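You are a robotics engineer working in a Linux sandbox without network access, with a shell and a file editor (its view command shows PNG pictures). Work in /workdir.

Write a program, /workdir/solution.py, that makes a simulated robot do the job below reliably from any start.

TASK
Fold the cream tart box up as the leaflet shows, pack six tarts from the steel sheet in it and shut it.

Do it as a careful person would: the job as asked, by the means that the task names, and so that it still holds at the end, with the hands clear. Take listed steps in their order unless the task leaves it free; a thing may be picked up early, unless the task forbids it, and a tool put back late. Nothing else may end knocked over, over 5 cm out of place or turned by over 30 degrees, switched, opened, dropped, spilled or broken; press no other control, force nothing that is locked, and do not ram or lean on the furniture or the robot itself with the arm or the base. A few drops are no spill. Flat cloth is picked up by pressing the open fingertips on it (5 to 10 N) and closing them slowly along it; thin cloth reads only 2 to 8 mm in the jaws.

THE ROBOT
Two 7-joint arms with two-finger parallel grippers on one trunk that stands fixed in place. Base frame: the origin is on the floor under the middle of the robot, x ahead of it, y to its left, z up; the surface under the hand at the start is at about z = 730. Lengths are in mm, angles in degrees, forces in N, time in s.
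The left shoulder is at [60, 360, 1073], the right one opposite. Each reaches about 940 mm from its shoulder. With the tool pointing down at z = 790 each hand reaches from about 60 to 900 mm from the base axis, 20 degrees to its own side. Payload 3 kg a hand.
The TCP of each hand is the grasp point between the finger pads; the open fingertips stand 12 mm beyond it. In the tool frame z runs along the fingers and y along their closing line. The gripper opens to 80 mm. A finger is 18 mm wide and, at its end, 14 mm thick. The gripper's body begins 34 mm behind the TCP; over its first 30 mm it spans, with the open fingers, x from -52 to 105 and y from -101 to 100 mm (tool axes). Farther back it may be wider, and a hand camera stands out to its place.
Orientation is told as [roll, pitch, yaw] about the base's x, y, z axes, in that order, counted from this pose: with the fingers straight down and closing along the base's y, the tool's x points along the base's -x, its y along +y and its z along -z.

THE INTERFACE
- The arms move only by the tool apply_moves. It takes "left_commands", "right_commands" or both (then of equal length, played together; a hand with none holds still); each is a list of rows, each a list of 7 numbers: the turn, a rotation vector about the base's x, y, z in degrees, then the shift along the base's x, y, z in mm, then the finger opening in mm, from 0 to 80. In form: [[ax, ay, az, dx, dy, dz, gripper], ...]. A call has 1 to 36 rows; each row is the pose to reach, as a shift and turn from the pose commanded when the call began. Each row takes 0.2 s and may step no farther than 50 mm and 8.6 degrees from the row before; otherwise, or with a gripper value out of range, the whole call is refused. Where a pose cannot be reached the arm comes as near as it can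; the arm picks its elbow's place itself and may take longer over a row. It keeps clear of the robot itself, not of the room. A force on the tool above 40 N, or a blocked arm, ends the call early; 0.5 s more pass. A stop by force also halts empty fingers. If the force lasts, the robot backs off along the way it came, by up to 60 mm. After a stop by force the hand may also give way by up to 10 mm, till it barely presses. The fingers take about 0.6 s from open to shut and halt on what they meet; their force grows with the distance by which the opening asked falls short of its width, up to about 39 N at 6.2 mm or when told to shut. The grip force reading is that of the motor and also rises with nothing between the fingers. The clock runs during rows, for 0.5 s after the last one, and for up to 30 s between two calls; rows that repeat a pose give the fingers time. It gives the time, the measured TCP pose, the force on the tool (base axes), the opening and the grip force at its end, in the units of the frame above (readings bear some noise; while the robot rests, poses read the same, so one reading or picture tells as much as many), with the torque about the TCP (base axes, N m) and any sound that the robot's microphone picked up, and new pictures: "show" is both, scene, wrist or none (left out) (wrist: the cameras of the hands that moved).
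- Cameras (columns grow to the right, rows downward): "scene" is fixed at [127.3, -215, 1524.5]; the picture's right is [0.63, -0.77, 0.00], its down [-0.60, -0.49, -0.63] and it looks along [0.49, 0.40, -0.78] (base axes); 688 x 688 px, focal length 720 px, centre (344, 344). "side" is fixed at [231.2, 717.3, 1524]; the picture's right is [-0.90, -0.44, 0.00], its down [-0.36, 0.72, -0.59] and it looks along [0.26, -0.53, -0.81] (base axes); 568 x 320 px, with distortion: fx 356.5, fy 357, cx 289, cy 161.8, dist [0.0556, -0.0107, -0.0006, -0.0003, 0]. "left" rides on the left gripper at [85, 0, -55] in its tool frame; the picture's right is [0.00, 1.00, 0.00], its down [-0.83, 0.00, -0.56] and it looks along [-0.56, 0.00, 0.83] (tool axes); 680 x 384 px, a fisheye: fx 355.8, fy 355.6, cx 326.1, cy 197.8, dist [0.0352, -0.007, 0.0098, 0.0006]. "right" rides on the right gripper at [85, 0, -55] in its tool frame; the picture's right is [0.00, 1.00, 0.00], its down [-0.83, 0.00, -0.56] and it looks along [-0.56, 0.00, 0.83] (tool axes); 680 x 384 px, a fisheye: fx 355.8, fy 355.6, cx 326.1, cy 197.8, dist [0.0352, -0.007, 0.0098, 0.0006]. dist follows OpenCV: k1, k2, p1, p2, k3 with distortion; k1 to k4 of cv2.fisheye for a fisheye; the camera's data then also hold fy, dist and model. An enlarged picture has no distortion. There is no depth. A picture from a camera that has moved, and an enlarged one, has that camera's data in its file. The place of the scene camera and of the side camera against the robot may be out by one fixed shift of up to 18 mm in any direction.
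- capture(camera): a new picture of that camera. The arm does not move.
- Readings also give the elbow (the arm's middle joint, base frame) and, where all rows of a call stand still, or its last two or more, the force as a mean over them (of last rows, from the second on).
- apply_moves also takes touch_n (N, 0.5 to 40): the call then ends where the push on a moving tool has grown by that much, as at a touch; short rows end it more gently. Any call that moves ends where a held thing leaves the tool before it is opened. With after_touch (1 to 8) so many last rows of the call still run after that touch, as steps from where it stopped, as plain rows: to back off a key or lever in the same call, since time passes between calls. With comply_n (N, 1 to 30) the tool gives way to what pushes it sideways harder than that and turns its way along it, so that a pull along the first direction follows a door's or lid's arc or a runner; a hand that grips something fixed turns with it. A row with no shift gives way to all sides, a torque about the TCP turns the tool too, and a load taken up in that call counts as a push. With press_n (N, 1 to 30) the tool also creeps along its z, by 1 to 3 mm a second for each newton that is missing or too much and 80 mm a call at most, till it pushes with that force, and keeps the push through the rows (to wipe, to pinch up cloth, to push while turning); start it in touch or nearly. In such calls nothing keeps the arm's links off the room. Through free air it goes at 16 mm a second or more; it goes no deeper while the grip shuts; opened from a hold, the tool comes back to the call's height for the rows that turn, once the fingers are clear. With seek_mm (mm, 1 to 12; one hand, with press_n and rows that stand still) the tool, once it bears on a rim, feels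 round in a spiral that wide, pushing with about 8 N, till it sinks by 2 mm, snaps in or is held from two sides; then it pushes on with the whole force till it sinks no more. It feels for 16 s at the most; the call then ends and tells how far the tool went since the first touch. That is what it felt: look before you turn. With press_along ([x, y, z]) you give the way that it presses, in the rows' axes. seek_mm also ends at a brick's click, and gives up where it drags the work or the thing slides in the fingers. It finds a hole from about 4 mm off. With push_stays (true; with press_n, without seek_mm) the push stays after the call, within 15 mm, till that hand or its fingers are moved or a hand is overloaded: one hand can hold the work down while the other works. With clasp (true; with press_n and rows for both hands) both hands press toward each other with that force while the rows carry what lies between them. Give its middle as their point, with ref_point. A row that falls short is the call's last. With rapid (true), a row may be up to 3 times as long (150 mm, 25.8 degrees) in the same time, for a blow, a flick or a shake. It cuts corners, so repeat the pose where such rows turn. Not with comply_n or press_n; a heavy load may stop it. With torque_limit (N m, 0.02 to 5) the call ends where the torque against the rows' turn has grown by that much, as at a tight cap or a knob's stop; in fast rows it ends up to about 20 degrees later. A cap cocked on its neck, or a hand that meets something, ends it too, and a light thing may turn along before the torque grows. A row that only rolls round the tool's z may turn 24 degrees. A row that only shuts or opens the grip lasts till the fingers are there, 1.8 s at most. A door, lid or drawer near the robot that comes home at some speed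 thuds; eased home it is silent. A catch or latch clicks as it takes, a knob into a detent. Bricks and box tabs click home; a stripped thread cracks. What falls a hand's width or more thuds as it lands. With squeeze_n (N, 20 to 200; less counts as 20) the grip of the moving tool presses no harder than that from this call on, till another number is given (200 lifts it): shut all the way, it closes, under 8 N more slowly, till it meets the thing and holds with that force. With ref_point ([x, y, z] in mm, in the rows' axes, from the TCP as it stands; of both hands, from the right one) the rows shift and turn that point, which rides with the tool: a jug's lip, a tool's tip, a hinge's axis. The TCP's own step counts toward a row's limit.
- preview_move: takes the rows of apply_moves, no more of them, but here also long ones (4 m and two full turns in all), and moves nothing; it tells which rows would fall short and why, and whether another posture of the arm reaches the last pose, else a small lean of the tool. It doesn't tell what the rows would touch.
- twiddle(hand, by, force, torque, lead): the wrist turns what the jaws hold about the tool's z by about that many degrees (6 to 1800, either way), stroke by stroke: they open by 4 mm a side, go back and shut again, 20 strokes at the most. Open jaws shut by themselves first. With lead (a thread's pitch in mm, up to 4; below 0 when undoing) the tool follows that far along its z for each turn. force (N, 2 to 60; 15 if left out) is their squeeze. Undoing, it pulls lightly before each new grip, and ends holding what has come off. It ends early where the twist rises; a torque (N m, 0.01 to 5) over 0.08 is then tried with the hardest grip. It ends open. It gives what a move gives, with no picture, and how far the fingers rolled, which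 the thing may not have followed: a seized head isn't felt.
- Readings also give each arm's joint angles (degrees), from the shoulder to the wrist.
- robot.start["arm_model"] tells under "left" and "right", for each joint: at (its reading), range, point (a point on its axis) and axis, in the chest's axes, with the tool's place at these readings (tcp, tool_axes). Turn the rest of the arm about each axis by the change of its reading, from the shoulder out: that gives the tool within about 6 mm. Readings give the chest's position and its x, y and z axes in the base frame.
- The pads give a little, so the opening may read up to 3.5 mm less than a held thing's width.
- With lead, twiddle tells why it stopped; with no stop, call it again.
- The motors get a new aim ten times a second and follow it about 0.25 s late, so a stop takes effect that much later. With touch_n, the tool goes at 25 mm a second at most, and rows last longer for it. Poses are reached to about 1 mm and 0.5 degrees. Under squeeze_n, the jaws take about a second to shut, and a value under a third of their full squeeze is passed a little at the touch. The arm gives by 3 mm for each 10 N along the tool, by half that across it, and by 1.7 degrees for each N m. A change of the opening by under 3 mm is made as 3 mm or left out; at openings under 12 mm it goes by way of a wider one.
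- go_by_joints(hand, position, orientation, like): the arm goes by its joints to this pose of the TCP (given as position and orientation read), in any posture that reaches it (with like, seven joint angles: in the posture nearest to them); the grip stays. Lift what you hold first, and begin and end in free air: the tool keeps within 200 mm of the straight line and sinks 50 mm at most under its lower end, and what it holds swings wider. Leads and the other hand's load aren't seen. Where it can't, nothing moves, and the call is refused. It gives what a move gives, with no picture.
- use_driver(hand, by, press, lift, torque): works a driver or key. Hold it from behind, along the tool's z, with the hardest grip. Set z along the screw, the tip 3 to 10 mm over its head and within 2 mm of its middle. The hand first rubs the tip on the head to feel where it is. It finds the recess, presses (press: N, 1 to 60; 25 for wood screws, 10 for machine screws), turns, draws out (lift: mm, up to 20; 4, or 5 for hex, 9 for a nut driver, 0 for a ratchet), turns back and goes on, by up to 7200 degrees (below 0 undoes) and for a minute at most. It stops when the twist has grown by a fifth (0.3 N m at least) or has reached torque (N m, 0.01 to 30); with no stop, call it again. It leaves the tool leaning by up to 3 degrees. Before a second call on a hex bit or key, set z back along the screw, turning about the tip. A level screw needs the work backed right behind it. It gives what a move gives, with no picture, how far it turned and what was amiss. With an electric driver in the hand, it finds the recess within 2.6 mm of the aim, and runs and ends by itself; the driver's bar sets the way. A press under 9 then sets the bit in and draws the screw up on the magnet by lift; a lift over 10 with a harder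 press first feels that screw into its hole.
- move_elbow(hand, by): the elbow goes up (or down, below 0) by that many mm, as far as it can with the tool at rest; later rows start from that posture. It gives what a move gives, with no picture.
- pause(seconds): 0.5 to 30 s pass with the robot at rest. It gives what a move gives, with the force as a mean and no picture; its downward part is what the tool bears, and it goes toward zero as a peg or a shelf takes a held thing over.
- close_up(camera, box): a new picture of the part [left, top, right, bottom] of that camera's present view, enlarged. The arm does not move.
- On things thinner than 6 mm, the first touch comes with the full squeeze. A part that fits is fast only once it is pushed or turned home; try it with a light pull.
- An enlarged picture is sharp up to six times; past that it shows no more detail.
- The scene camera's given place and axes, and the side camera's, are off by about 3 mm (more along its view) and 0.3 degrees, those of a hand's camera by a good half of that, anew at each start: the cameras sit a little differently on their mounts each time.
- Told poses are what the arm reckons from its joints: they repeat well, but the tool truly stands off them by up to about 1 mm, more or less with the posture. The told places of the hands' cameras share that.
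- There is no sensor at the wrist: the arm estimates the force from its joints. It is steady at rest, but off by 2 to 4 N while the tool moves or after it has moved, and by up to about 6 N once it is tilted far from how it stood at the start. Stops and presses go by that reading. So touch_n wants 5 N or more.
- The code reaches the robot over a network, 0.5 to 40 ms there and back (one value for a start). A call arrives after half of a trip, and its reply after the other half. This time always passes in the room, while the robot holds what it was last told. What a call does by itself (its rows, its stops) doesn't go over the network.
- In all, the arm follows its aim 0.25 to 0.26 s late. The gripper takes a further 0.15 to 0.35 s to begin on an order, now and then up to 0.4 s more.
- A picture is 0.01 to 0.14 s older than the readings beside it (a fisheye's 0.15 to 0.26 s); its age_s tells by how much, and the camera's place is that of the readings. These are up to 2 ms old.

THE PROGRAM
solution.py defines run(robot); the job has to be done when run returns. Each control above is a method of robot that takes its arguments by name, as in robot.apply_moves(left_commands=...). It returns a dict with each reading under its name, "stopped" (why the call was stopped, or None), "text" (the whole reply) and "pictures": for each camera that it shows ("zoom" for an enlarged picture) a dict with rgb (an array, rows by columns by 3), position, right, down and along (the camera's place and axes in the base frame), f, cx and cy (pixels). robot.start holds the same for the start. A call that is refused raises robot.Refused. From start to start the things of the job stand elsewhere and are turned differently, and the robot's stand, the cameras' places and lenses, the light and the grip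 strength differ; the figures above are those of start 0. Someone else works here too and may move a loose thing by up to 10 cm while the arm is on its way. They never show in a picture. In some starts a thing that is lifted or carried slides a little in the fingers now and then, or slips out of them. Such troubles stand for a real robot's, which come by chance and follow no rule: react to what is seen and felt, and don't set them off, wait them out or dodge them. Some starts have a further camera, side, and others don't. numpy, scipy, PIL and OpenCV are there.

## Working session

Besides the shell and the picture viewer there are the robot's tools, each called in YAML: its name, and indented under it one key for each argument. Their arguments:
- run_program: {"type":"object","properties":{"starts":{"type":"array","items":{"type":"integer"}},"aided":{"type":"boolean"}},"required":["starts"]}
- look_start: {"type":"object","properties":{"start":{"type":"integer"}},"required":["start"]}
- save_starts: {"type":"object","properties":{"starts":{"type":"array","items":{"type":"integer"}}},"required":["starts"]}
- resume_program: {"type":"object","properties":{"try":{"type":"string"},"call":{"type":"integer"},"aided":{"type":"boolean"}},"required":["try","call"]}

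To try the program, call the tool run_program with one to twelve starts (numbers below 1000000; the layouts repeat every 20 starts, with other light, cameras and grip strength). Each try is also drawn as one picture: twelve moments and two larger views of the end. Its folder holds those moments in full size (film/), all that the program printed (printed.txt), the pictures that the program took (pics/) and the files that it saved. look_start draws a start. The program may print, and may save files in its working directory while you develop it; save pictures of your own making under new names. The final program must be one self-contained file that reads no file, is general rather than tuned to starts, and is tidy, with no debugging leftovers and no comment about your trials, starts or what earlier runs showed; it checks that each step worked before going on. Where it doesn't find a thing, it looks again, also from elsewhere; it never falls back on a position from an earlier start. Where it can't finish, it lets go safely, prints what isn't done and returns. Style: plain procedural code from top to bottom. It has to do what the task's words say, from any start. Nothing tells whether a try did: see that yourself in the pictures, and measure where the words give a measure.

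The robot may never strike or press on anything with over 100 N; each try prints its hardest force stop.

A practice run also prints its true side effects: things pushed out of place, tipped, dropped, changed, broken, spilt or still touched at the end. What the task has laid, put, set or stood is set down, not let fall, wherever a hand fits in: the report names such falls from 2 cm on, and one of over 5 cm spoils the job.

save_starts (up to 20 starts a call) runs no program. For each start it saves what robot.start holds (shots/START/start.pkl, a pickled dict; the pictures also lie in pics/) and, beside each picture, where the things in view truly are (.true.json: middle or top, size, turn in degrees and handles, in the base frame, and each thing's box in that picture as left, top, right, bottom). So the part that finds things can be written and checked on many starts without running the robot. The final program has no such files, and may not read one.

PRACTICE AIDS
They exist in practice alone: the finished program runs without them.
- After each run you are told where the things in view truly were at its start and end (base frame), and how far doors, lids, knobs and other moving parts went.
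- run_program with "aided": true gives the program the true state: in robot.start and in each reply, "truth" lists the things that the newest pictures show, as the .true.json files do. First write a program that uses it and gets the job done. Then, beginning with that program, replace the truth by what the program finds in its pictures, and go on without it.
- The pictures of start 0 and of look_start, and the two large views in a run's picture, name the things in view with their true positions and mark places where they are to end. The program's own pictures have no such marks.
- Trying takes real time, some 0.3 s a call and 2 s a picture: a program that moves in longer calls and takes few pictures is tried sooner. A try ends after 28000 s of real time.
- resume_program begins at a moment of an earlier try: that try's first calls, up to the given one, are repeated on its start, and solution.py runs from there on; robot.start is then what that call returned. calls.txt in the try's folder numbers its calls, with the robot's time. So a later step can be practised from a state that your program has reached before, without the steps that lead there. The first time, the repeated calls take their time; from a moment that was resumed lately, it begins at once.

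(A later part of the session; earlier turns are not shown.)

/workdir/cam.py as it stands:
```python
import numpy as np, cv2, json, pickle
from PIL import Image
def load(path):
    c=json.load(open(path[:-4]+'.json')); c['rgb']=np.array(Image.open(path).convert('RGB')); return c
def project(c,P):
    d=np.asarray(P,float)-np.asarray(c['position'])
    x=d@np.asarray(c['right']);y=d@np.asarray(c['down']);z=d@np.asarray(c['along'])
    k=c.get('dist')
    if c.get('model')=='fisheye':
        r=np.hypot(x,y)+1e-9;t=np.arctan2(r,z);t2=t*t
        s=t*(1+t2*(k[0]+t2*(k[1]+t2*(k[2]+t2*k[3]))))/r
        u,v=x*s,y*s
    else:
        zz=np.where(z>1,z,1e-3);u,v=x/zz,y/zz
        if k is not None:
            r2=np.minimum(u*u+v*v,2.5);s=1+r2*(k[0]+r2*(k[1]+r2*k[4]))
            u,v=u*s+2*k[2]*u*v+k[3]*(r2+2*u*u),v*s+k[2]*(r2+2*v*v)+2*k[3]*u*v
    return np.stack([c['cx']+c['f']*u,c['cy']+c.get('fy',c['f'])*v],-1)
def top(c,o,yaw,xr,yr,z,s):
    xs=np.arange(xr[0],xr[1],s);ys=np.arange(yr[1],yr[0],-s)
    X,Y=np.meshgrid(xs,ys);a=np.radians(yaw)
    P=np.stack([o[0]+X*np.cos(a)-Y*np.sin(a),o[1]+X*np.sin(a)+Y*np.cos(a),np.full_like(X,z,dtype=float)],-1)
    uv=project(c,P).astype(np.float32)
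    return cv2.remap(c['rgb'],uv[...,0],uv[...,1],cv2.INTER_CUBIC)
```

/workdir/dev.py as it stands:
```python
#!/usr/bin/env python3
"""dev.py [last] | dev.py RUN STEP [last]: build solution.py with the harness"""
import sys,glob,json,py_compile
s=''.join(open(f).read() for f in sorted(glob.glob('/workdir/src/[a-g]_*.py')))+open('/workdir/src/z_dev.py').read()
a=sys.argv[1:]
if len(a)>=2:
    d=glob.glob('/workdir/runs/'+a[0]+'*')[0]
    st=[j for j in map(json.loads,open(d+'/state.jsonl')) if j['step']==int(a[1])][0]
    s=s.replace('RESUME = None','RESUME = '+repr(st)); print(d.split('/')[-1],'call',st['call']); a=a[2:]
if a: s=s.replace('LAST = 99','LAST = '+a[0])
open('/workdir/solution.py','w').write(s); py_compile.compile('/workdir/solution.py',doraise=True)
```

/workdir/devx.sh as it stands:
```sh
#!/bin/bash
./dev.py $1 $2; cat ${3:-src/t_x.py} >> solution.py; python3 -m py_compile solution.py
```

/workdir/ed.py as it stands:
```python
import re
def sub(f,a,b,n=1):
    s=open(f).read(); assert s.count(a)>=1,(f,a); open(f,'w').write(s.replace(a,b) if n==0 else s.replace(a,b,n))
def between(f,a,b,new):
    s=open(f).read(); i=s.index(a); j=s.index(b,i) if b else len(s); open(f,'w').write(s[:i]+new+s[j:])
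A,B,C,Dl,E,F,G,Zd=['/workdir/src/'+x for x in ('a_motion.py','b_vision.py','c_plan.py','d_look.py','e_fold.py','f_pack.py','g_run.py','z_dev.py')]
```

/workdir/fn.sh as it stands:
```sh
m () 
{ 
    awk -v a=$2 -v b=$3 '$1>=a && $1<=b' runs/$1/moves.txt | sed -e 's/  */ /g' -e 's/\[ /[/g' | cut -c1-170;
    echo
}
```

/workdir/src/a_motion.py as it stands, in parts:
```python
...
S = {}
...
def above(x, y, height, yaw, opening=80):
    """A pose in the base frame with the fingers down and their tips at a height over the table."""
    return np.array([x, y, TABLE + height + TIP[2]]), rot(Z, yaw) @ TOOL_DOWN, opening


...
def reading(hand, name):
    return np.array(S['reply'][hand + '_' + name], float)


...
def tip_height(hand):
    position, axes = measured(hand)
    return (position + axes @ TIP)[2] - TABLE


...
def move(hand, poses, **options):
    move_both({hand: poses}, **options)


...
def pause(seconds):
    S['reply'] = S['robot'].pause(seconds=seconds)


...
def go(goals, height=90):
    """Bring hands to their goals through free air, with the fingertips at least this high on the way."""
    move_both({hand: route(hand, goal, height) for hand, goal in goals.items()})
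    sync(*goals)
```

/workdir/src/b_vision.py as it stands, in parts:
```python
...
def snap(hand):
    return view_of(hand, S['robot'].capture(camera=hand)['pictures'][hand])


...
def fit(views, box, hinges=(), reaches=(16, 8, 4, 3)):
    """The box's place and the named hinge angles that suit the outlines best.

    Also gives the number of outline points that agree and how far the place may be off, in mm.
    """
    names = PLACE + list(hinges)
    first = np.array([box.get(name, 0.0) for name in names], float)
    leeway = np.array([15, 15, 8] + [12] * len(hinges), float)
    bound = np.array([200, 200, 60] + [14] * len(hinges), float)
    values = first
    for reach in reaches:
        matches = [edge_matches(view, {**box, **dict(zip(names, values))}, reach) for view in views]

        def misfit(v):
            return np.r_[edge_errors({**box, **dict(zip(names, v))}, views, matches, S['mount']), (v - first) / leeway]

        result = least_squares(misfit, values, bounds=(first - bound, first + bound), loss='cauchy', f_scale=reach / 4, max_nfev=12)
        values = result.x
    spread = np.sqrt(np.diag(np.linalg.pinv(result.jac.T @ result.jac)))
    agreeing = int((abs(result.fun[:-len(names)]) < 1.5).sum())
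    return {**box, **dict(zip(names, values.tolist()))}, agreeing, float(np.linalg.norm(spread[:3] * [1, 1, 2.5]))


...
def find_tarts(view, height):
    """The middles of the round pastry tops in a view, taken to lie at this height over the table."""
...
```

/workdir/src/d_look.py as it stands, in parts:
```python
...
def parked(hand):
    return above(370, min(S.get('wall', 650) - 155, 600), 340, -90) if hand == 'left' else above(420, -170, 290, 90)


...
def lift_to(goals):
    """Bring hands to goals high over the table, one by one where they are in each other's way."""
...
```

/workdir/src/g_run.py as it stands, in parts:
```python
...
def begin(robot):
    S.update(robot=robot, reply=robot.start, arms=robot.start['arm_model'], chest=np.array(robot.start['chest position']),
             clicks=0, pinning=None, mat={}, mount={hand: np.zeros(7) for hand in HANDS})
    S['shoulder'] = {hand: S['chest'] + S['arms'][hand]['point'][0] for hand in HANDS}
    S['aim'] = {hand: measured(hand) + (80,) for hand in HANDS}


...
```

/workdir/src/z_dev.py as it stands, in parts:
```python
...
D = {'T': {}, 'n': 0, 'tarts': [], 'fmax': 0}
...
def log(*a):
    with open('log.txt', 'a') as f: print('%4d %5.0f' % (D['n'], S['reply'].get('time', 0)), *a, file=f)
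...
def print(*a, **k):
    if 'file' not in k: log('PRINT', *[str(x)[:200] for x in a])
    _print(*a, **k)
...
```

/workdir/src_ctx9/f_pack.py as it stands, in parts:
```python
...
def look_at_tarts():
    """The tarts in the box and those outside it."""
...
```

```bash
cd /workdir && . fn.sh; m 090_start21 340 400; ls runs | tail -5; cat off.py | head -60
```

```text
341 740.5 go L* [8.4 99.2 279.8] F [-1.2 1.4 -1.9] g80.0/0.0 sw -4 ey 328 | R* [114.5 -349.3 250.4] F [1.3 0.8 -0.5] g80.0/0.1 sw -1 ey -293 | 
344 743.3 go L* [10.7 328. 340. ] F [-0.3 0.9 -0.9] g80.0/0.0 sw 6 ey 346 | R [114.5 -349.1 250.4] F [0.7 0.8 -1.2] g80.0/0.0 sw -1 ey -293 | 
346 746.9 go L [11.1 327.6 339.7] F [-0.5 0.8 -1. ] g80.0/0.1 sw 1 ey 318 | R* [179.5 -223. 44.8] F [1.3 0.4 -0.1] g54.0/0.1 sw -8 ey -156 | 
348 748.5 pick_tart L [11. 327.7 339.7] F [-0.3 1.1 -0.8] g80.0/0.0 sw 1 ey 318 | R* [180.4 -223.7 8.5] F [1.1 0.9 -0.3] g54.0/0.1 sw -8 ey -150 | 
349 749.8 pick_tart L [11. 327.7 339.7] F [-0.5 1. -0.6] g80.0/0.1 sw 1 ey 318 | R* [180.5 -224. 7.9] F [0.6 0.3 -0.2] g47.0/0.2 sw -8 ey -149 | 
350 750.7 pick_tart L [11. 327.7 339.7] F [-0.6 1.2 -0.6] g80.0/0.1 sw 1 ey 318 | R* [180.5 -224. 8. ] F [0.6 0.2 -0.3] g44.1/0.1 sw -8 ey -149 | 
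351 751.7 pick_tart L [11. 327.8 339.7] F [-0.5 0.9 -0.7] g80.0/0.0 sw 1 ey 318 | R* [180.5 -224. 8. ] F [0.6 0.2 -0.2] g39.7/1.2 sw -8 ey -149 | 
352 752.5 pick_tart L [11. 327.7 339.7] F [-0.7 1.1 -1. ] g80.0/0.1 sw 1 ey 318 | R* [180.5 -224. 8. ] F [0.6 0.4 -0.5] g32.8/10.8 sw -8 ey -149 | 
353 755.4 let_go L* [11.1 327.8 339.6] F [-0.5 0.8 -0.8] g80.0/0.1 sw 1 ey 318 | R* [180.5 -224.1 99.6] F [1.3 0.9 -1.1] g56.7/0.0 sw -6 ey -171 | 
354 758.3 go L* [8.2 99.6 279.7] F [-0.6 0.7 -1.5] g80.0/0.1 sw -10 ey 291 | R* [115.3 -350.1 249.7] F [0.6 0.8 -0.4] g79.6/0.1 sw -1 ey -292 | 
358 762.3 go L* [11.6 327.9 340.1] F [-1.6 0.6 -1.4] g80.0/0.1 sw 11 ey 371 | R [115.3 -349.8 249.6] F [1. 0.9 -1.1] g79.6/0.1 sw -1 ey -292 | 
360 766.2 go L [11.7 327.7 340.3] F [-0.2 1.4 -1.6] g80.0/0.0 sw 1 ey 318 | R* [179.7 -222.7 44.8] F [1.4 1. -0.8] g53.5/0.0 sw -8 ey -156 | 
362 767.8 pick_tart L [11.6 327.9 340.3] F [0.1 0.9 -1.4] g80.0/0.2 sw 1 ey 318 | R* [180.4 -223. 7.7] F [0.8 0.6 -0.5] g53.5/0.0 sw -9 ey -146 | 
363 769.1 pick_tart L [11.6 327.7 340.2] F [0. 1.2 -1.3] g80.0/0.1 sw 1 ey 318 | R* [180.4 -223.2 8.1] F [1.1 0.1 -0.9] g47.7/0.1 sw -9 ey -146 | 
364 770.1 pick_tart L [11.6 327.8 340.3] F [0.1 0.8 -1.5] g80.0/0.1 sw 1 ey 318 | R* [180.4 -223.3 8.1] F [1.1 0.1 -0.8] g44.5/0.1 sw -9 ey -146 | 
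365 771.0 pick_tart L [11.6 327.8 340.3] F [0. 1.3 -1.5] g80.0/0.0 sw 1 ey 318 | R* [180.4 -223.3 8.1] F [1.2 -0. -0.9] g40.5/0.0 sw -9 ey -146 | 
366 772.1 pick_tart L [11.6 327.7 340.3] F [-0. 1.1 -1.3] g80.0/0.1 sw 1 ey 318 | R* [180.4 -223.3 8.2] F [1.2 -0.1 -0.7] g32.1/10.0 sw -9 ey -147 | 
367 775.0 let_go L* [11.7 327.8 340.2] F [-0.6 0.2 -0.8] g80.0/0.0 sw 1 ey 318 | R* [180.4 -222.9 99.6] F [0.4 0.8 -0.2] g56.1/0.2 sw -7 ey -168 | 
368 777.9 go L* [8.7 99.8 279.8] F [-1.2 1. -0.3] g80.0/0.0 sw -11 ey 288 | R* [115. -350. 250.] F [0.1 1.1 -0.2] g80.0/0.1 sw -2 ey -290 | 
372 781.9 go L* [10.6 327.5 340.1] F [-1.7 0.2 -1.5] g80.0/0.0 sw 11 ey 370 | R [115.2 -349.7 249.9] F [1.2 0.8 0. ] g80.0/0.0 sw -2 ey -290 | 
374 785.8 go L [10.8 327.5 339.7] F [-0.8 1.4 -1.6] g80.0/0.1 sw 1 ey 317 | R* [179.1 -222.3 45.2] F [2.4 1.5 -0.7] g54.0/0.0 sw -8 ey -152 | 
376 787.4 pick_tart L [10.8 327.4 339.7] F [-1.2 1.5 -1.8] g80.0/0.0 sw 1 ey 317 | R* [180.7 -223. 7.3] F [-0.4 1.3 -0.4] g54.0/0.0 sw -9 ey -146 | 
377 788.5 pick_tart L [10.7 327.4 339.7] F [-1.2 1.3 -1.5] g80.0/0.1 sw 1 ey 317 | R* [180.5 -223.3 7.6] F [0.1 1.1 -0.7] g47.0/0.0 sw -9 ey -146 | 
378 790.0 pick_tart L [10.7 327.4 339.7] F [-1.1 1.5 -1.8] g80.0/0.1 sw 1 ey 317 | R* [180.5 -223.2 7.6] F [0.1 1.1 -0.6] g44.1/0.0 sw -9 ey -146 | 
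379 790.9 pick_tart L [10.7 327.4 339.7] F [-1.3 1.5 -1.6] g80.0/0.1 sw 1 ey 317 | R* [180.5 -223.3 7.6] F [0.1 1.1 -0.7] g40.9/0.2 sw -9 ey -146 | 
380 792.0 pick_tart L [10.7 327.4 339.7] F [-1.6 1.3 -1.6] g80.0/0.1 sw 1 ey 317 | R* [180.5 -223.3 7.6] F [0.2 1.1 -0.8] g36.5/1.9 sw -9 ey -146 | 
381 795.5 let_go L* [10.7 327.4 339.7] F [-1.2 1.5 -1.5] g80.0/0.1 sw 1 ey 317 | R* [180.7 -223.4 100.2] F [1.2 1.3 -0.3] g60.5/0.0 sw -7 ey -168 | 
382 798.4 go L* [8.3 99.7 280.2] F [-0.3 1. -0.9] g80.0/0.1 sw -11 ey 288 | R* [115.3 -349.9 249.5] F [0.5 0.5 -0.9] g80.0/0.1 sw -2 ey -289 | 
386 802.4 go L* [11.2 327.3 340.3] F [-0.7 -0.2 -1.5] g80.0/0.1 sw 11 ey 371 | R [115.4 -349.9 249.6] F [1.4 1.4 -0.1] g80.0/0.1 sw -2 ey -289 | 
388 806.3 go L [11.4 326.9 340.4] F [-0.4 1.5 -0.3] g80.0/0.0 sw 1 ey 318 | R* [179.2 -221.5 44.9] F [0.5 -0.1 -0.1] g54.0/0.1 sw -8 ey -152 | 
390 807.9 pick_tart L [11.3 327. 340.4] F [-0.4 1.9 -0.2] g80.0/0.1 sw 1 ey 318 | R* [180. -222.2 8.7] F [1. 1.1 -0.1] g54.0/0.1 sw -9 ey -146 | 
391 809.2 pick_tart L [11.3 327. 340.4] F [-0.4 1.8 -0.3] g80.0/0.1 sw 1 ey 318 | R* [180. -222.4 8.6] F [0.9 1.1 -0.1] g47.0/0.1 sw -9 ey -146 | 
392 810.7 pick_tart L [11.3 327. 340.4] F [-0.5 1.8 0. ] g80.0/0.0 sw 1 ey 318 | R* [180. -222.4 8.6] F [0.8 1. -0.1] g44.1/0.0 sw -9 ey -146 | 
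393 812.1 pick_tart L [11.3 327. 340.4] F [-0.5 1.6 -0.2] g80.0/0.0 sw 1 ey 318 | R* [180. -222.4 8.6] F [0.9 1. -0.2] g40.9/0.1 sw -9 ey -146 | 
394 813.0 pick_tart L [11.3 327. 340.4] F [-0.4 1.6 0.1] g80.0/0.0 sw 1 ey 318 | R* [180. -222.4 8.7] F [0.8 0.8 0.1] g37.6/2.3 sw -9 ey -146 | 
395 813.5 pick_tart L [11.2 327. 340.4] F [-0.4 2. -0.2] g80.0/0.0 sw 1 ey 318 | R* [180.5 -222.4 10.7] F [1.4 0.6 -0.7] g37.2/0.8 sw -9 ey -146 | 
396 816.2 let_go L* [11.4 327. 340.3] F [-0.2 2.4 -1. ] g80.0/0.1 sw 1 ey 318 | R* [180.6 -222.4 99.5] F [1. 0.2 -0.6] g37.2/1.1 sw -7 ey -167 | 
397 819.1 go L* [8.5 99.7 279.8] F [-0.9 0.5 -0.1] g80.0/0.0 sw -10 ey 291 | R* [114.4 -349.8 250. ] F [1.4 1.3 -0.7] g80.0/0.1 sw -1 ey -290 | 

087_start26
087_start33
088_start21
089_start21
090_start21
import glob,json,time,sys,os
import numpy as np
from PIL import Image
from cam import load
np.set_printoptions(precision=2,suppress=True,linewidth=220)
for f in sorted(glob.glob('/workdir/src/[a-g]_*.py')): exec(compile(open(f).read(),f,'exec'))
def reset():
    S.clear(); S.update(mat={},mount={h:np.zeros(7) for h in HANDS},shoulder={'left':np.array([60,360,1073.]),'right':np.array([60,-360,1073.])})
def views_in(d):
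    out=[]
    for f in sorted(glob.glob(d+'/pics/*.png'),key=lambda f:int(os.path.basename(f).split('_')[0])):
        h=os.path.basename(f)[:-4].split('_')[1]
        if h in HANDS:
            c=load(f); v=view_of(h,c); v['file']=f; v['pic']=c; out.append(v)
    return out
def draw(v,box,reach=4):
    im=straightened(v['pic'])[0].astype(np.uint8).copy()
    for p in outline_points(v,box)[2]: cv2.circle(im,tuple(int(round(x)) for x in p),1,(255,0,0),-1)
    for p in edge_matches(v,box,reach)[2]: cv2.circle(im,tuple(int(round(x)) for x in p),1,(0,255,0),-1)
    return im
def sheet(ims,cols,name='pics/m.png',scale=1):
    ims=[cv2.resize(i,None,fx=scale,fy=scale,interpolation=cv2.INTER_AREA) for i in ims]
    ims+=[ims[0]*0]*(-len(ims)%cols)
    Image.fromarray(np.vstack([np.hstack(ims[i:i+cols]) for i in range(0,len(ims),cols)])).save(name)
def state(d,step=-1):
    reset(); L=[json.loads(l) for l in open(d+'/state.jsonl')]
    st=(L[-1] if step<0 else [l for l in L if l['step']==step][0])['S']
    S.update(st); S['mount']={h:np.array(v) for h,v in st['mount'].items()}
def pics(d,nums):
    out=[]
    for n in nums:
        f=glob.glob(d+'/pics/%03d_*.png'%n)[0]; h=os.path.basename(f)[:-4].split('_')[1]
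        c=load(f); v=view_of(h,c); v['file']=f; v['pic']=c; out.append(v)
    return out
def last(d,k=2):
    return pics(d,sorted(int(os.path.basename(f)[:3]) for f in glob.glob(d+'/pics/*.png'))[-k:])
def verdict(v,box):
    im=straightened(v['pic'])[0].astype(np.uint8).copy()
    _,_,spots,normals=outline_points(v,box)
    if len(spots):
      inner,outer=sample(v['warmth'],spots[:,None]+normals[:,None]*[[-4],[4]],0.6).T
      for p,i,o in zip(spots,inner,outer):
        c=(255,0,0) if i<0.3 else (255,0,255) if 0.95<o<1.5 else (0,255,0) if i>0.8 and o<0.3 else (255,255,0)
        cv2.circle(im,tuple(int(round(x)) for x in p),2,c,-1)
    return im[20:500,110:810]
def at_call(d,call,k=2):
    caps=[int(c[0]) for c in (l.split() for l in open(d+'/calls.txt')) if c[-1]=='capture']
    nums=sorted(int(os.path.basename(f).split('_')[0]) for f in glob.glob(d+'/pics/*.png'))
    n=len(nums)-len(caps)+sum(c<=call for c in caps)
    return pics(d,nums[n-k:n])
```

```bash
cd /workdir && python3 - <<'E'
from ed import *
sub(B,"spread = np.sqrt(np.diag(np.linalg.pinv(result.jac.T @ result.jac)))","spread = np.sqrt(abs(np.diag(np.linalg.pinv(result.jac.T @ result.jac))))")
E
cat > src/t_x.py <<'E'
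def mv(tag, poses, **k):
    st = ''
    try: move('right', poses, **k)
    except Trouble as t: st = str(t)[:60]
    r = S['reply']
    log(tag, 'ask %.1f' % poses[-1][2], 'g %.1f/%.1f' % (r['right_finger_gap'], r['right_finger_force']), 'z %.1f' % tip_height('right'), reading('right', 'contact_force'), st)
def run(robot):
    begin(robot)
    inside, outside = look_at_tarts()
    lift_to({'left': parked('left')})
    seqs = [(44, 40.5, 37, 34), (45, 41.5, 38, 34.5), (42, 35), (35,), (34,), (46, 42, 36)]
    for tart, seq in zip(outside, seqs):
        yaw = 60
        go({'right': above(*tart, 45, yaw, 54)}, 70)
        seen = find_tarts(snap('right'), 22.5)
        tart = min(seen, key=lambda t: np.linalg.norm(t - tart))
        log('tart', tart)
        mv('down', [above(*tart, 32, yaw, 54), above(*tart, 8, yaw, 54)], mm=8, squeeze_n=200)
        for o in seq:
            mv('close', [above(*tart, 8, yaw, o)] * 3)
        pause(1); log('   paused', S['reply']['right_finger_gap'], S['reply']['right_finger_force'])
        mv('lift', [above(*tart, z, yaw, o) for z in (10, 13, 17, 22)])
        S['robot'].capture(camera='right'); log(D['tarts'])
        mv('hold', [above(*tart, 22, yaw, o)] * 3)
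        mv('lower', [above(*tart, z, yaw, o) for z in (17, 13, 10, 8, 8)])
        mv('open', [above(*tart, 8, yaw, 50)] * 4)
        mv('up', [above(*tart, 45, yaw, 50)], mm=10)
    print(S['reply']['text'])
E
./devx.sh 090_start21 12
```

```text
090_start21 call 340
```

resume_program:
  try: "090_start21"
  call: 340
  aided: true

```text
start 21: the program ran to its end; ended at 840 s after 80 calls; force stops 0; side effects: tart broken; tart broken; tart broken; tart broken; picture: runs/091_start21/film.png
truly, at the start (base frame, mm): cream tart box middle [488.0, 308.0, 731.0], turned 43.0 degrees; tart middle [587.0, 66.0, 744.0], turned -149.0 degrees; cream tart box inside top [487.0, 309.0, 733.0], turned 43.0 degrees; tart middle [451.0, 14.0, 744.0], turned 111.0 degrees; tart middle [477.0, -55.0, 744.0], turned 136.0 degrees; tart middle [545.0, -29.0, 744.0], turned -174.0 degrees; tart middle [519.0, 40.0, 744.0], turned 161.0 degrees; tart middle [613.0, -4.0, 744.0], turned -124.0 degrees; basket middle [505.0, -275.0, 748.0], turned -90.0 degrees; cream tart box right side middle [572.0, 385.0, 731.0], turned to 0.0 degrees (shut 90.0, open 0.0); cream tart box right back ear middle [505.0, 458.0, 731.0], turned to 0.0 degrees (shut 90.0, open 0.0); cream tart box back wall middle [421.0, 381.0, 731.0], turned to -0.0 degrees (shut 90.0, open 0.0); leaflet middle [765.0, 373.0, 863.0], turned -91.0 degrees; cream tart box right front ear middle [641.0, 310.0, 731.0], turned to -0.0 degrees (shut 90.0, open 0.0); cream tart box front wall middle [555.0, 235.0, 731.0], turned to -0.0 degrees (shut 90.0, open 0.0); cream tart box wall top middle [573.0, 216.0, 731.0], turned to -0.0 degrees (shut 90.0, open 0.0)
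truly, at the end (base frame, mm): cream tart box middle [388.0, 271.0, 731.0], turned 5.0 degrees; tart middle [587.0, 66.0, 744.0], turned -149.0 degrees; cream tart box inside top [388.0, 273.0, 733.0], turned 5.0 degrees; tart middle [450.0, 14.0, 744.0], turned 111.0 degrees; tart middle [477.0, -55.0, 744.0], turned 137.0 degrees; tart middle [540.0, -26.0, 739.0], turned -180.0 degrees; tart middle [519.0, 40.0, 744.0], turned 160.0 degrees; tart middle [613.0, -3.0, 744.0], turned -123.0 degrees; steel sheet middle [532.0, 5.0, 734.0], turned -69.0 degrees; cream tart box front wall middle [394.0, 195.0, 754.0], turned to 89.4 degrees (shut 90.0, open 0.0); cream tart box wall top middle [394.0, 198.0, 777.0], turned to 82.0 degrees (shut 90.0, open 0.0); cream tart box inner wall middle [394.0, 202.0, 755.0], turned to 97.0 degrees (shut 90.0, open 0.0); cream tart box lid flap middle [371.0, 481.0, 873.0], turned to 68.4 degrees (shut 90.0, open 0.0); cream tart box right side middle [479.0, 279.0, 754.0], turned to 89.5 degrees (shut 90.0, open 0.0); cream tart box right back ear middle [448.0, 350.0, 754.0], turned to 89.2 degrees (shut 90.0, open 0.0); cream tart box lid middle [374.0, 435.0, 808.0], turned to 5.7 degrees (shut 90.0, open 0.0)
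truly, parts that move: cream tart box right side turns from 90 (shut) to 0 (open) degrees: 0 at the start, 0 to 89.7 on the way, 89.5 at the end; cream tart box right back ear turns from 90 (shut) to 0 (open) degrees: 0 at the start, 0 to 89.3 on the way, 89.2 at the end; cream tart box back wall turns from 90 (shut) to 0 (open) degrees: -0 at the start, -0.4 to 37.4 on the way, 37.3 at the end; cream tart box right front ear turns from 90 (shut) to 0 (open) degrees: -0 at the start, -0 to -0 on the way, -0 at the end; cream tart box front wall turns from 90 (shut) to 0 (open) degrees: -0 at the start, -0 to 89.4 on the way, 89.4 at the end; cream tart box wall top turns from 90 (shut) to 0 (open) degrees: -0 at the start, -0 to 82 on the way, 82 at the end; cream tart box right lid wing turns from 90 (shut) to 0 (open) degrees: 92.2 at the start, 92.1 to 92.2 on the way, 92.1 at the end; cream tart box left back ear turns from 90 (shut) to 0 (open) degrees: 88.1 at the start, 88 to 88.8 on the way, 88.5 at the end
time: 839.9
left_position: [370.5, 600.1, 1082.2]
left_orientation: [-0.1, 0.0, -90.2]
left_contact_force: [-1.7, 0.5, -0.5]
left_ft_torque: [-0.01, -0.19, -0.02]
left_finger_gap: 80.0
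left_finger_force: 0.0
left_joint angles: [-35.2, -27.9, -2.2, 145.0, -1.3, 63.0, -126.8]
left_elbow: [-2.9, 319.0, 1391.0]
right_position: [586.4, 65.0, 786.3]
right_orientation: [0.0, 0.0, 60.0]
right_contact_force: [1.0, 1.2, -0.3]
right_ft_torque: [0.04, 0.23, 0.02]
right_finger_gap: 49.6
right_finger_force: 0.0
right_joint angles: [44.0, 45.1, -5.7, 95.7, 6.3, 39.5, -24.8]
right_elbow: [268.0, -169.9, 1237.9]
right joints allow a turn about the tool's z of: [170.0, -210.0]
chest position: [-0.0, 0.3, 1073.1]
chest axes: [[1.0, 0.0, -0.0001], [0.0, 1.0, -0.0001], [0.0001, 0.0001, 1.0]]
```

```bash
cd /workdir && grep -v '!!' runs/091_start21/log.txt | sed -e 's/  */ /g' | cut -c1-200; grep '!!' runs/091_start21/log.txt | cut -c1-250
```

```text
 343 740 tarts in [] out [[477.0, -55.0], [545.0, -29.0], [612.0, -2.0], [451.0, 14.0], [518.0, 40.0], [586.0, 66.0]] TRUE [[587.0, 66.0, 744.0], [451.0, 14.0, 744.0], [477.0, -55.0, 744.0], [545.0, -
 347 747 tart [476.8 -55.3]
 348 748 down ask 54.0 g 54.0/0.0 z 8.1 [ 1. 0.7 -0.7] 
 349 750 close ask 44.0 g 44.1/0.0 z 8.1 [ 1.1 0.6 -0.7] 
 350 751 close ask 40.5 g 40.3/0.8 z 8.1 [ 1.1 0.7 -0.8] stopped in row 3 (right hand): the held thing left the tool;
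 351 752 close ask 37.0 g 32.1/10.5 z 8.3 [ 1.1 0.7 -0.9] stopped in row 3 (right hand): the held thing left the tool;
 352 753 close ask 34.0 g 33.2/19.6 z 8.3 [ 1.1 0.5 -1.1] stopped in row 3 (right hand): the held thing left the tool;
 353 755 paused 33.8 0.3
 354 756 lift ask 34.0 g 34.2/1.1 z 22.0 [ 0.9 0.6 -0.6] 
 355 756 [[587.0, 66.0, 744.0], [451.0, 14.0, 744.0], [476.0, -55.0, 758.0], [545.0, -29.0, 744.0], [519.0, 40.0, 744.0], [613.0, -4.0, 744.0]]
 356 757 hold ask 34.0 g 34.2/1.2 z 21.7 [ 0.9 0.6 -0.5] 
 357 759 lower ask 34.0 g 34.2/1.4 z 8.4 [-0.2 0.8 -0.2] 
 358 760 open ask 50.0 g 50.2/0.1 z 8.4 [-0.2 0.8 0.1] 
 359 762 up ask 50.0 g 50.2/0.0 z 45.0 [ 0.3 1. -1.2] 
 361 764 tart [545.2 -29.5]
 362 765 down ask 54.0 g 54.2/0.1 z 8.2 [ 0.9 0.1 -0.6] 
 363 767 close ask 45.0 g 45.1/0.0 z 8.1 [ 0.8 0.1 -0.5] 
 364 768 close ask 41.5 g 41.4/0.0 z 8.1 [ 0.7 0.1 -0.4] 
 365 769 close ask 38.0 g 33.4/10.7 z 8.2 [ 0.9 0.1 -0.4] stopped in row 3 (right hand): the held thing left the tool;
 366 770 close ask 34.5 g 31.5/15.5 z 8.1 [ 0.9 0.1 -0.4] stopped in row 3 (right hand): the held thing left the tool;
 367 772 paused 34.4 0.7
 368 774 lift ask 34.5 g 35.1/0.7 z 22.4 [ 1.6 0.1 -0.1] 
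 369 774 [[587.0, 66.0, 744.0], [451.0, 14.0, 744.0], [477.0, -55.0, 744.0], [545.0, -28.0, 744.0], [519.0, 40.0, 744.0], [613.0, -4.0, 744.0]]
 370 776 hold ask 34.5 g 34.9/0.7 z 22.8 [0.5 1.2 1.4] 
 371 777 lower ask 34.5 g 35.3/0.8 z 14.5 [-1.8 -2.4 15.2] 
 372 780 open ask 50.0 g 50.0/0.1 z 16.1 [ 1.5 -0.2 0.2] 
 373 781 up ask 50.0 g 50.0/0.0 z 44.6 [ 0.8 0.8 -0.9] 
 375 783 tart [613.3 -3.4]
 376 785 down ask 54.0 g 54.0/0.1 z 7.8 [1.5 1. 1. ] 
 377 786 close ask 42.0 g 42.0/0.3 z 7.8 [1.6 1.1 0.9] 
 378 788 close ask 35.0 g 30.2/11.5 z 8.2 [0.9 0.9 0.6] stopped in row 3 (right hand): the held thing left the tool;
 379 789 paused 35.3 1.5
 380 790 lift ask 35.0 g 35.3/1.2 z 22.3 [ 1.3 0. -1.3] 
 381 790 [[587.0, 66.0, 744.0], [451.0, 14.0, 744.0], [477.0, -55.0, 744.0], [540.0, -26.0, 739.0], [519.0, 40.0, 744.0], [614.0, -3.0, 758.0]]
 382 792 hold ask 35.0 g 35.3/0.8 z 22.1 [ 1.4 -0.1 -1.3] 
 383 793 lower ask 35.0 g 35.3/1.0 z 8.1 [ 0.8 0.3 -1.2] 
 384 795 open ask 50.0 g 50.2/0.2 z 8.1 [ 0.9 0.3 -0.7] 
 385 796 up ask 50.0 g 50.2/0.0 z 45.2 [ 1.2 1.3 -1. ] 
 387 799 tart [450.7 13.9]
 388 800 down ask 54.0 g 54.2/0.1 z 8.6 [1.1 0. 0.3] 
 389 802 close ask 35.0 g 34.0/5.9 z 8.6 [1.4 0. 0. ] stopped in row 3 (right hand): the held thing left the tool;
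 390 803 paused 34.0 6.2
 391 804 lift ask 35.0 g 34.0/6.2 z 21.7 [ 0.1 0.8 -1.5] 
 392 804 [[587.0, 66.0, 744.0], [450.0, 14.0, 757.0], [477.0, -55.0, 744.0], [540.0, -26.0, 739.0], [519.0, 40.0, 744.0], [613.0, -3.0, 744.0]]
 393 806 hold ask 35.0 g 34.0/6.0 z 21.8 [ 0.1 0.8 -1.4] 
 394 807 lower ask 35.0 g 34.0/6.1 z 8.3 [-0.5 0.8 0.7] 
 395 809 open ask 50.0 g 50.0/0.2 z 8.3 [-0.6 0.6 -0.3] 
 396 810 up ask 50.0 g 50.0/0.0 z 44.8 [0.7 1. 0.2] 
 398 812 tart [518.9 40.1]
 399 814 down ask 54.0 g 54.0/0.1 z 8.4 [0.3 0.3 0. ] 
 400 815 close ask 34.0 g 29.6/11.7 z 8.5 [0.1 0.5 0.1] stopped in row 3 (right hand): the held thing left the tool;
 401 817 paused 34.4 0.7
 402 818 lift ask 34.0 g 34.2/0.9 z 21.7 [ 0.6 1.3 -1. ] 
 403 818 [[587.0, 66.0, 744.0], [450.0, 14.0, 744.0], [477.0, -55.0, 744.0], [540.0, -26.0, 739.0], [519.0, 40.0, 757.0], [613.0, -3.0, 744.0]]
 404 819 hold ask 34.0 g 34.2/0.6 z 21.6 [ 0.4 1.4 -0.8] 
 405 821 lower ask 34.0 g 34.2/0.8 z 8.3 [0.2 0.4 0.3] 
 406 822 open ask 50.0 g 50.4/0.1 z 8.3 [ 0.1 0.4 -0.2] 
 407 824 up ask 50.0 g 50.4/0.0 z 44.6 [ 1.3 0. -0.1] 
 409 826 tart [586.8 65.2]
 410 827 down ask 54.0 g 54.4/0.0 z 8.6 [ 1.6 1.7 -0.3] 
 411 829 close ask 46.0 g 46.2/0.0 z 8.7 [ 1.4 1.7 -0.4] 
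 412 830 close ask 42.0 g 42.4/0.3 z 8.7 [ 1.4 1.6 -0.2] 
 413 831 close ask 36.0 g 34.6/5.2 z 8.7 [ 1.2 1.6 -0.1] stopped in row 3 (right hand): the held thing left the tool;
 414 833 paused 34.6 4.4
 415 834 lift ask 36.0 g 34.6/4.7 z 21.5 [ 1. 0.5 -1.4] 
 416 834 [[586.0, 66.0, 757.0], [450.0, 14.0, 744.0], [477.0, -55.0, 744.0], [540.0, -26.0, 739.0], [519.0, 40.0, 744.0], [613.0, -3.0, 744.0]]
 417 835 hold ask 36.0 g 34.6/5.7 z 21.4 [ 1.1 0.5 -1.3] 
 418 837 lower ask 36.0 g 34.6/5.2 z 8.5 [0.6 0.8 1.5] 
 419 839 open ask 50.0 g 49.6/0.0 z 7.7 [ 0.7 -0.1 -0.6] 
 420 840 up ask 50.0 g 49.6/0.0 z 44.3 [ 1. 1.2 -0.3] 
 420 840 PRINT time: 839.9
left_position: [370.5, 600.1, 1082.2]
left_orientation: [-0.1, 0.0, -90.2]
left_contact_force: [-1.7, 0.5, -0.5]
left_ft_torque: [-0.01, -0.19, -0.02]
left_finger_gap: 80.0
left_finger_for
 350   750    !! stopped in row 3 (right hand): the held thing left the tool; the commanded pose is now the measured one []
 351   751    !! stopped in row 3 (right hand): the held thing left the tool; the commanded pose is now the measured one []
 352   752    !! stopped in row 3 (right hand): the held thing left the tool; the commanded pose is now the measured one []
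 365   768    !! stopped in row 3 (right hand): the held thing left the tool; the commanded pose is now the measured one []
 366   769    !! stopped in row 3 (right hand): the held thing left the tool; the commanded pose is now the measured one []
 378   786    !! stopped in row 3 (right hand): the held thing left the tool; the commanded pose is now the measured one []
 389   800    !! stopped in row 3 (right hand): the held thing left the tool; the commanded pose is now the measured one []
 400   814    !! stopped in row 3 (right hand): the held thing left the tool; the commanded pose is now the measured one []
 413   830    !! stopped in row 3 (right hand): the held thing left the tool; the commanded pose is now the measured one []
```

```bash
cd /workdir && ls -d runs/05[6-9]* runs/06[0-3]*; cat runs/059*/printed.txt | cut -c1-220 | head -70; grep -n "def run" -A60 runs/059*/solution.py | head -100
```

```text
runs/056_start6
runs/057_start6
runs/058_start6
runs/059_start6
runs/060_start6
runs/061_start6
runs/062_start6
runs/063_start20
runs/063_start21
runs/063_start24
runs/063_start25
runs/063_start27
runs/063_start33
frame [478. 170.] 0.0
44.5 44.1 0.0 646.5 [ 1.7 -0.7 -0.8] None
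41.3 41.3 0.0 647.8 [ 1.9 -0.5 -0.7] None
38.1 38.1 2.1 648.9 [ 1.2 -0.5 -0.3] None
38.1 38.1 2.0 649.4 [ 1.2 -0.6 -1. ] stopped in row 1 (right hand): the held thing left the tool; the commanded pose is now the measured one
35 35.7 3.3 650.5 [ 1.2 -0.5 -1. ] None
35 35.7 3.0 651.3 [ 1.3 -0.6 -1. ] None
35 35.7 3.4 652.0 [ 1.4 -0.7 -0.9] None
48 47.9 0.1 653.2 [ 1.3 -0.7 -1.1] None
487:def run(robot):
488-    init(robot); truth0(); h='right'
489-    p,R,g=S['cmd'][h]
490-    for g in (44.5,41.3,38.1,38.1,35,35,35,48):
491-        r=mv(h,[(p,R,g)],show='wrist'); print(g,gap(h),gf(h),r['time'],force(h),r['stopped'])
492-    robot.close_up(camera='right',box=[230,200,430,384])
```

```bash
cd /workdir && cat runs/058*/printed.txt | cut -c1-220 | head -40; grep -n "def run" -A40 runs/058*/solution.py | head -60;  cat runs/060*/printed.txt | cut -c1-220 | head -60; grep -n "def run" -A40 runs/060*/solution.py | head -60; grep -c squeeze runs/05[0-9]*/solution.py; cat runs/059*/calls.txt | tail -12
```

```text
Traceback (most recent call last):
  File "solution.py", line 488, in run
    init(robot); truth0(); h='right'
                 ~~~~~~^^
  File "solution.py", line 327, in truth0
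    r=S['robot'].capture(camera='scene'); note(r); S['F']=frame(); print('frame',S['F'][0][:2],psi().round(1))
                                                          ~~~~~^^
  File "solution.py", line 86, in frame
    t = S['T']['cream tart box']
        ~~~~~~^^^^^^^^^^^^^^^^^^
KeyError: 'cream tart box'
487:def run(robot):
488-    init(robot); truth0(); h='right'
489-    p,R,g=S['cmd'][h]
490-    for g in (44.5,41.3,38.1,38.1,35,35,35,48):
491-        r=mv(h,[(p,R,g)],show='wrist'); print(g,gap(h),gf(h),r['time'],force(h),r['stopped'])
492-    robot.close_up(camera='right',box=[230,200,430,384])
frame [484. 169.] 0.0
Traceback (most recent call last):
  File "solution.py", line 516, in run
    shut()
    ~~~~^^
  File "solution.py", line 496, in shut
    go(**{P:hold(58)},z=800); sync(P); mv(P,[hold(44)],mm=1.5); rq('hold',P)
                                                                ~~^^^^^^^^^^
  File "solution.py", line 456, in rq
    print(tag,'F',S['F'][1].T@force(h),'tip',tip(h),local(t['centre'])[:2].round(),'t',t['tilt'],' '.join('%s=%.0f'%(n.replace('left ','L').replace('right ','R').replace(' ',''),S['T'][n]['now']) for n in S['only']),snd,
                                                                                                 ~~~~~~~~^^^^^^^^^^^^^^^^^^^^^^^^^^^^^^^^^^^^^^^^^^^^^^^^^^^^^^^^^^^^^^^^^^^^^^^^^^^^^^^^^^^^^^^^^^^^^^^^^^^^^^^^^^^^^^
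  File "solution.py", line 456, in <genexpr>
    print(tag,'F',S['F'][1].T@force(h),'tip',tip(h),local(t['centre'])[:2].round(),'t',t['tilt'],' '.join('%s=%.0f'%(n.replace('left ','L').replace('right ','R').replace(' ',''),S['T'][n]['now']) for n in S['only']),snd,
                                                                                                                                                                                  ~~~~~~^^^
KeyError: 'lid'
514:def run(robot):
515-    init(robot); truth0(); S['only']=['lid flap','lid','back wall']
516-    shut()
runs/050_start6/solution.py:3
runs/051_start6/solution.py:3
runs/052_start6/solution.py:3
runs/053_start6/solution.py:3
runs/054_start6/solution.py:3
runs/055_start6/solution.py:3
runs/056_start6/solution.py:3
runs/057_start6/solution.py:3
runs/058_start6/solution.py:3
runs/059_start6/solution.py:3
388 643.7 s apply_moves
389 645.2 s apply_moves
390 645.3 s capture
391 646.5 s apply_moves
392 647.8 s apply_moves
393 648.9 s apply_moves
394 649.4 s apply_moves
395 650.5 s apply_moves
396 651.3 s apply_moves
397 652.0 s apply_moves
398 653.2 s apply_moves
399 653.2 s close_up
```

```bash
cd /workdir && awk '$3=="pick_tart"' runs/090_start21/moves.txt | sed -e 's/L .*| R/R/' -e 's/  */ /g' | awk '{print $1,$2,$(NF-5)}' | paste - - - - - - | cut -c1-200
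cat > src/t_x.py <<'E'
def mv(tag, poses, **k):
    st = ''
    t0 = S['reply']['time']
    try: move('right', poses, **k)
    except Trouble as t: st = str(t)[:18]
    r = S['reply']
    D['line'] += ' | %s %.1f: %.1f/%.1f %.1fs %s' % (tag, poses[-1][2], r['right_finger_gap'], r['right_finger_force'], r['time'] - t0, st)
def ps():
    pause(0.5); r = S['reply']; D['line'] += ' (%.1f/%.1f)' % (r['right_finger_gap'], r['right_finger_force'])
def run(robot):
    begin(robot)
    inside, outside = look_at_tarts()
    lift_to({'left': parked('left')})
    seqs = [(44, 41, 38), (45, 41.5, 38, 35), (42, 37), (37,), (36,), (46, 39, 36)]
    for tart, seq in zip(outside, seqs):
        yaw = 60
        go({'right': above(*tart, 45, yaw, 54)}, 70)
        seen = find_tarts(snap('right'), 22.5)
        tart = min(seen, key=lambda t: np.linalg.norm(t - tart))
        D['line'] = ''
        mv('down', [above(*tart, 32, yaw, 54), above(*tart, 8, yaw, 54)], mm=8, squeeze_n=200)
        for rep in range(3):
            D['line'] = ''
            for o in seq:
                mv('', [above(*tart, 8, yaw, o)]); ps()
            ps(); ps()
            if rep == 2:
                mv('lift', [above(*tart, z, yaw, o) for z in (10, 13, 17)]); ps()
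                mv('lower', [above(*tart, z, yaw, o) for z in (13, 10, 8, 8)])
            mv('open', [above(*tart, 8, yaw, 50)])
            log('T', D['line'])
        mv('up', [above(*tart, 45, yaw, 50)], mm=10)
E
./devx.sh 090_start21 12
```

```text
348 748.5 g54.0/0.1	349 749.8 g47.0/0.2	350 750.7 g44.1/0.1	351 751.7 g39.7/1.2	352 752.5 g32.8/10.8	362 767.8 g53.5/0.0
363 769.1 g47.7/0.1	364 770.1 g44.5/0.1	365 771.0 g40.5/0.0	366 772.1 g32.1/10.0	376 787.4 g54.0/0.0	377 788.5 g47.0/0.0
378 790.0 g44.1/0.0	379 790.9 g40.9/0.2	380 792.0 g36.5/1.9	390 807.9 g54.0/0.1	391 809.2 g47.0/0.1	392 810.7 g44.1/0.0
393 812.1 g40.9/0.1	394 813.0 g37.6/2.3	395 813.5 g37.2/0.8	405 828.7 g54.0/0.3	415 843.8 g54.0/0.0	416 845.0 g47.0/0.0
417 845.9 g44.1/0.1	418 846.8 g36.3/12.2	419 848.3 g37.4/2.7	429 863.9 g54.0/0.0	430 865.0 g47.0/0.1	431 865.9 g44.1/0.0
432 867.3 g40.9/0.1	433 868.7 g42.0/0.1	443 883.9 g54.0/0.0	444 885.2 g47.0/0.1	445 886.6 g44.1/0.0	446 888.0 g40.9/0.0
447 889.3 g31.9/9.3	457 904.7 g53.8/0.0	458 906.1 g47.7/0.0	459 907.5 g43.7/0.0	460 908.9 g40.7/0.0	461 910.2 g37.0/1.8
471 925.8 g54.0/0.1	472 927.1 g47.9/0.0	473 928.6 g43.9/0.1	474 930.0 g40.9/0.1	475 930.9 g37.2/2.4	476 931.3 g36.8/1.4
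487 948.7 g53.8/0.1	488 950.0 g47.9/0.0	489 950.9 g43.9/0.1	490 952.3 g40.7/0.1	491 953.2 g37.2/2.4	492 953.7 g36.8/1.6
502 969.2 g53.8/0.0	503 970.4 g47.7/0.1	504 971.8 g43.7/0.0	505 973.2 g40.7/0.1	506 974.6 g37.0/1.0	
090_start21 call 340
```

resume_program:
  try: "090_start21"
  call: 340

```text
start 21: the program ran to its end; ended at 944 s after 185 calls; force stops 0; side effects: tart broken; tart broken; tart broken; tart broken; picture: runs/092_start21/film.png
truly, at the start (base frame, mm): cream tart box middle [488.0, 308.0, 731.0], turned 43.0 degrees; tart middle [587.0, 66.0, 744.0], turned -149.0 degrees; cream tart box inside top [487.0, 309.0, 733.0], turned 43.0 degrees; tart middle [451.0, 14.0, 744.0], turned 111.0 degrees; tart middle [477.0, -55.0, 744.0], turned 136.0 degrees; tart middle [545.0, -29.0, 744.0], turned -174.0 degrees; tart middle [519.0, 40.0, 744.0], turned 161.0 degrees; tart middle [613.0, -4.0, 744.0], turned -124.0 degrees; basket middle [505.0, -275.0, 748.0], turned -90.0 degrees; cream tart box right side middle [572.0, 385.0, 731.0], turned to 0.0 degrees (shut 90.0, open 0.0); cream tart box right back ear middle [505.0, 458.0, 731.0], turned to 0.0 degrees (shut 90.0, open 0.0); cream tart box back wall middle [421.0, 381.0, 731.0], turned to -0.0 degrees (shut 90.0, open 0.0); leaflet middle [765.0, 373.0, 863.0], turned -91.0 degrees; cream tart box right front ear middle [641.0, 310.0, 731.0], turned to -0.0 degrees (shut 90.0, open 0.0); cream tart box front wall middle [555.0, 235.0, 731.0], turned to -0.0 degrees (shut 90.0, open 0.0); cream tart box wall top middle [573.0, 216.0, 731.0], turned to -0.0 degrees (shut 90.0, open 0.0)
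truly, at the end (base frame, mm): cream tart box middle [388.0, 271.0, 731.0], turned 5.0 degrees; tart middle [587.0, 66.0, 744.0], turned -149.0 degrees; cream tart box inside top [388.0, 273.0, 733.0], turned 5.0 degrees; tart middle [450.0, 14.0, 744.0], turned 111.0 degrees; tart middle [477.0, -56.0, 744.0], turned 137.0 degrees; tart middle [544.0, -29.0, 744.0], turned -176.0 degrees; tart middle [519.0, 40.0, 744.0], turned 160.0 degrees; tart middle [613.0, -3.0, 744.0], turned -123.0 degrees; steel sheet middle [532.0, 5.0, 734.0], turned -69.0 degrees; cream tart box front wall middle [394.0, 195.0, 754.0], turned to 89.4 degrees (shut 90.0, open 0.0); cream tart box wall top middle [394.0, 198.0, 777.0], turned to 82.0 degrees (shut 90.0, open 0.0); cream tart box inner wall middle [394.0, 202.0, 755.0], turned to 97.0 degrees (shut 90.0, open 0.0); cream tart box right side middle [479.0, 279.0, 754.0], turned to 89.5 degrees (shut 90.0, open 0.0); cream tart box lid flap middle [371.0, 481.0, 873.0], turned to 68.4 degrees (shut 90.0, open 0.0); cream tart box right back ear middle [448.0, 350.0, 754.0], turned to 89.2 degrees (shut 90.0, open 0.0); cream tart box lid middle [374.0, 435.0, 808.0], turned to 5.7 degrees (shut 90.0, open 0.0)
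truly, parts that move: cream tart box right side turns from 90 (shut) to 0 (open) degrees: 0 at the start, 0 to 89.5 on the way, 89.5 at the end; cream tart box right back ear turns from 90 (shut) to 0 (open) degrees: 0 at the start, 0 to 89.2 on the way, 89.2 at the end; cream tart box back wall turns from 90 (shut) to 0 (open) degrees: -0 at the start, -0 to 37.3 on the way, 37.3 at the end; cream tart box right front ear turns from 90 (shut) to 0 (open) degrees: -0 at the start, -0 to -0 on the way, -0 at the end; cream tart box front wall turns from 90 (shut) to 0 (open) degrees: -0 at the start, -0 to 89.4 on the way, 89.4 at the end; cream tart box wall top turns from 90 (shut) to 0 (open) degrees: -0 at the start, -0 to 82 on the way, 82 at the end; cream tart box lid flap turns from 90 (shut) to 0 (open) degrees: 68.4 at the start, 68.4 to 68.4 on the way, 68.4 at the end; cream tart box right lid wing turns from 90 (shut) to 0 (open) degrees: 92.1 at the start, 92.1 to 92.1 on the way, 92.1 at the end
```

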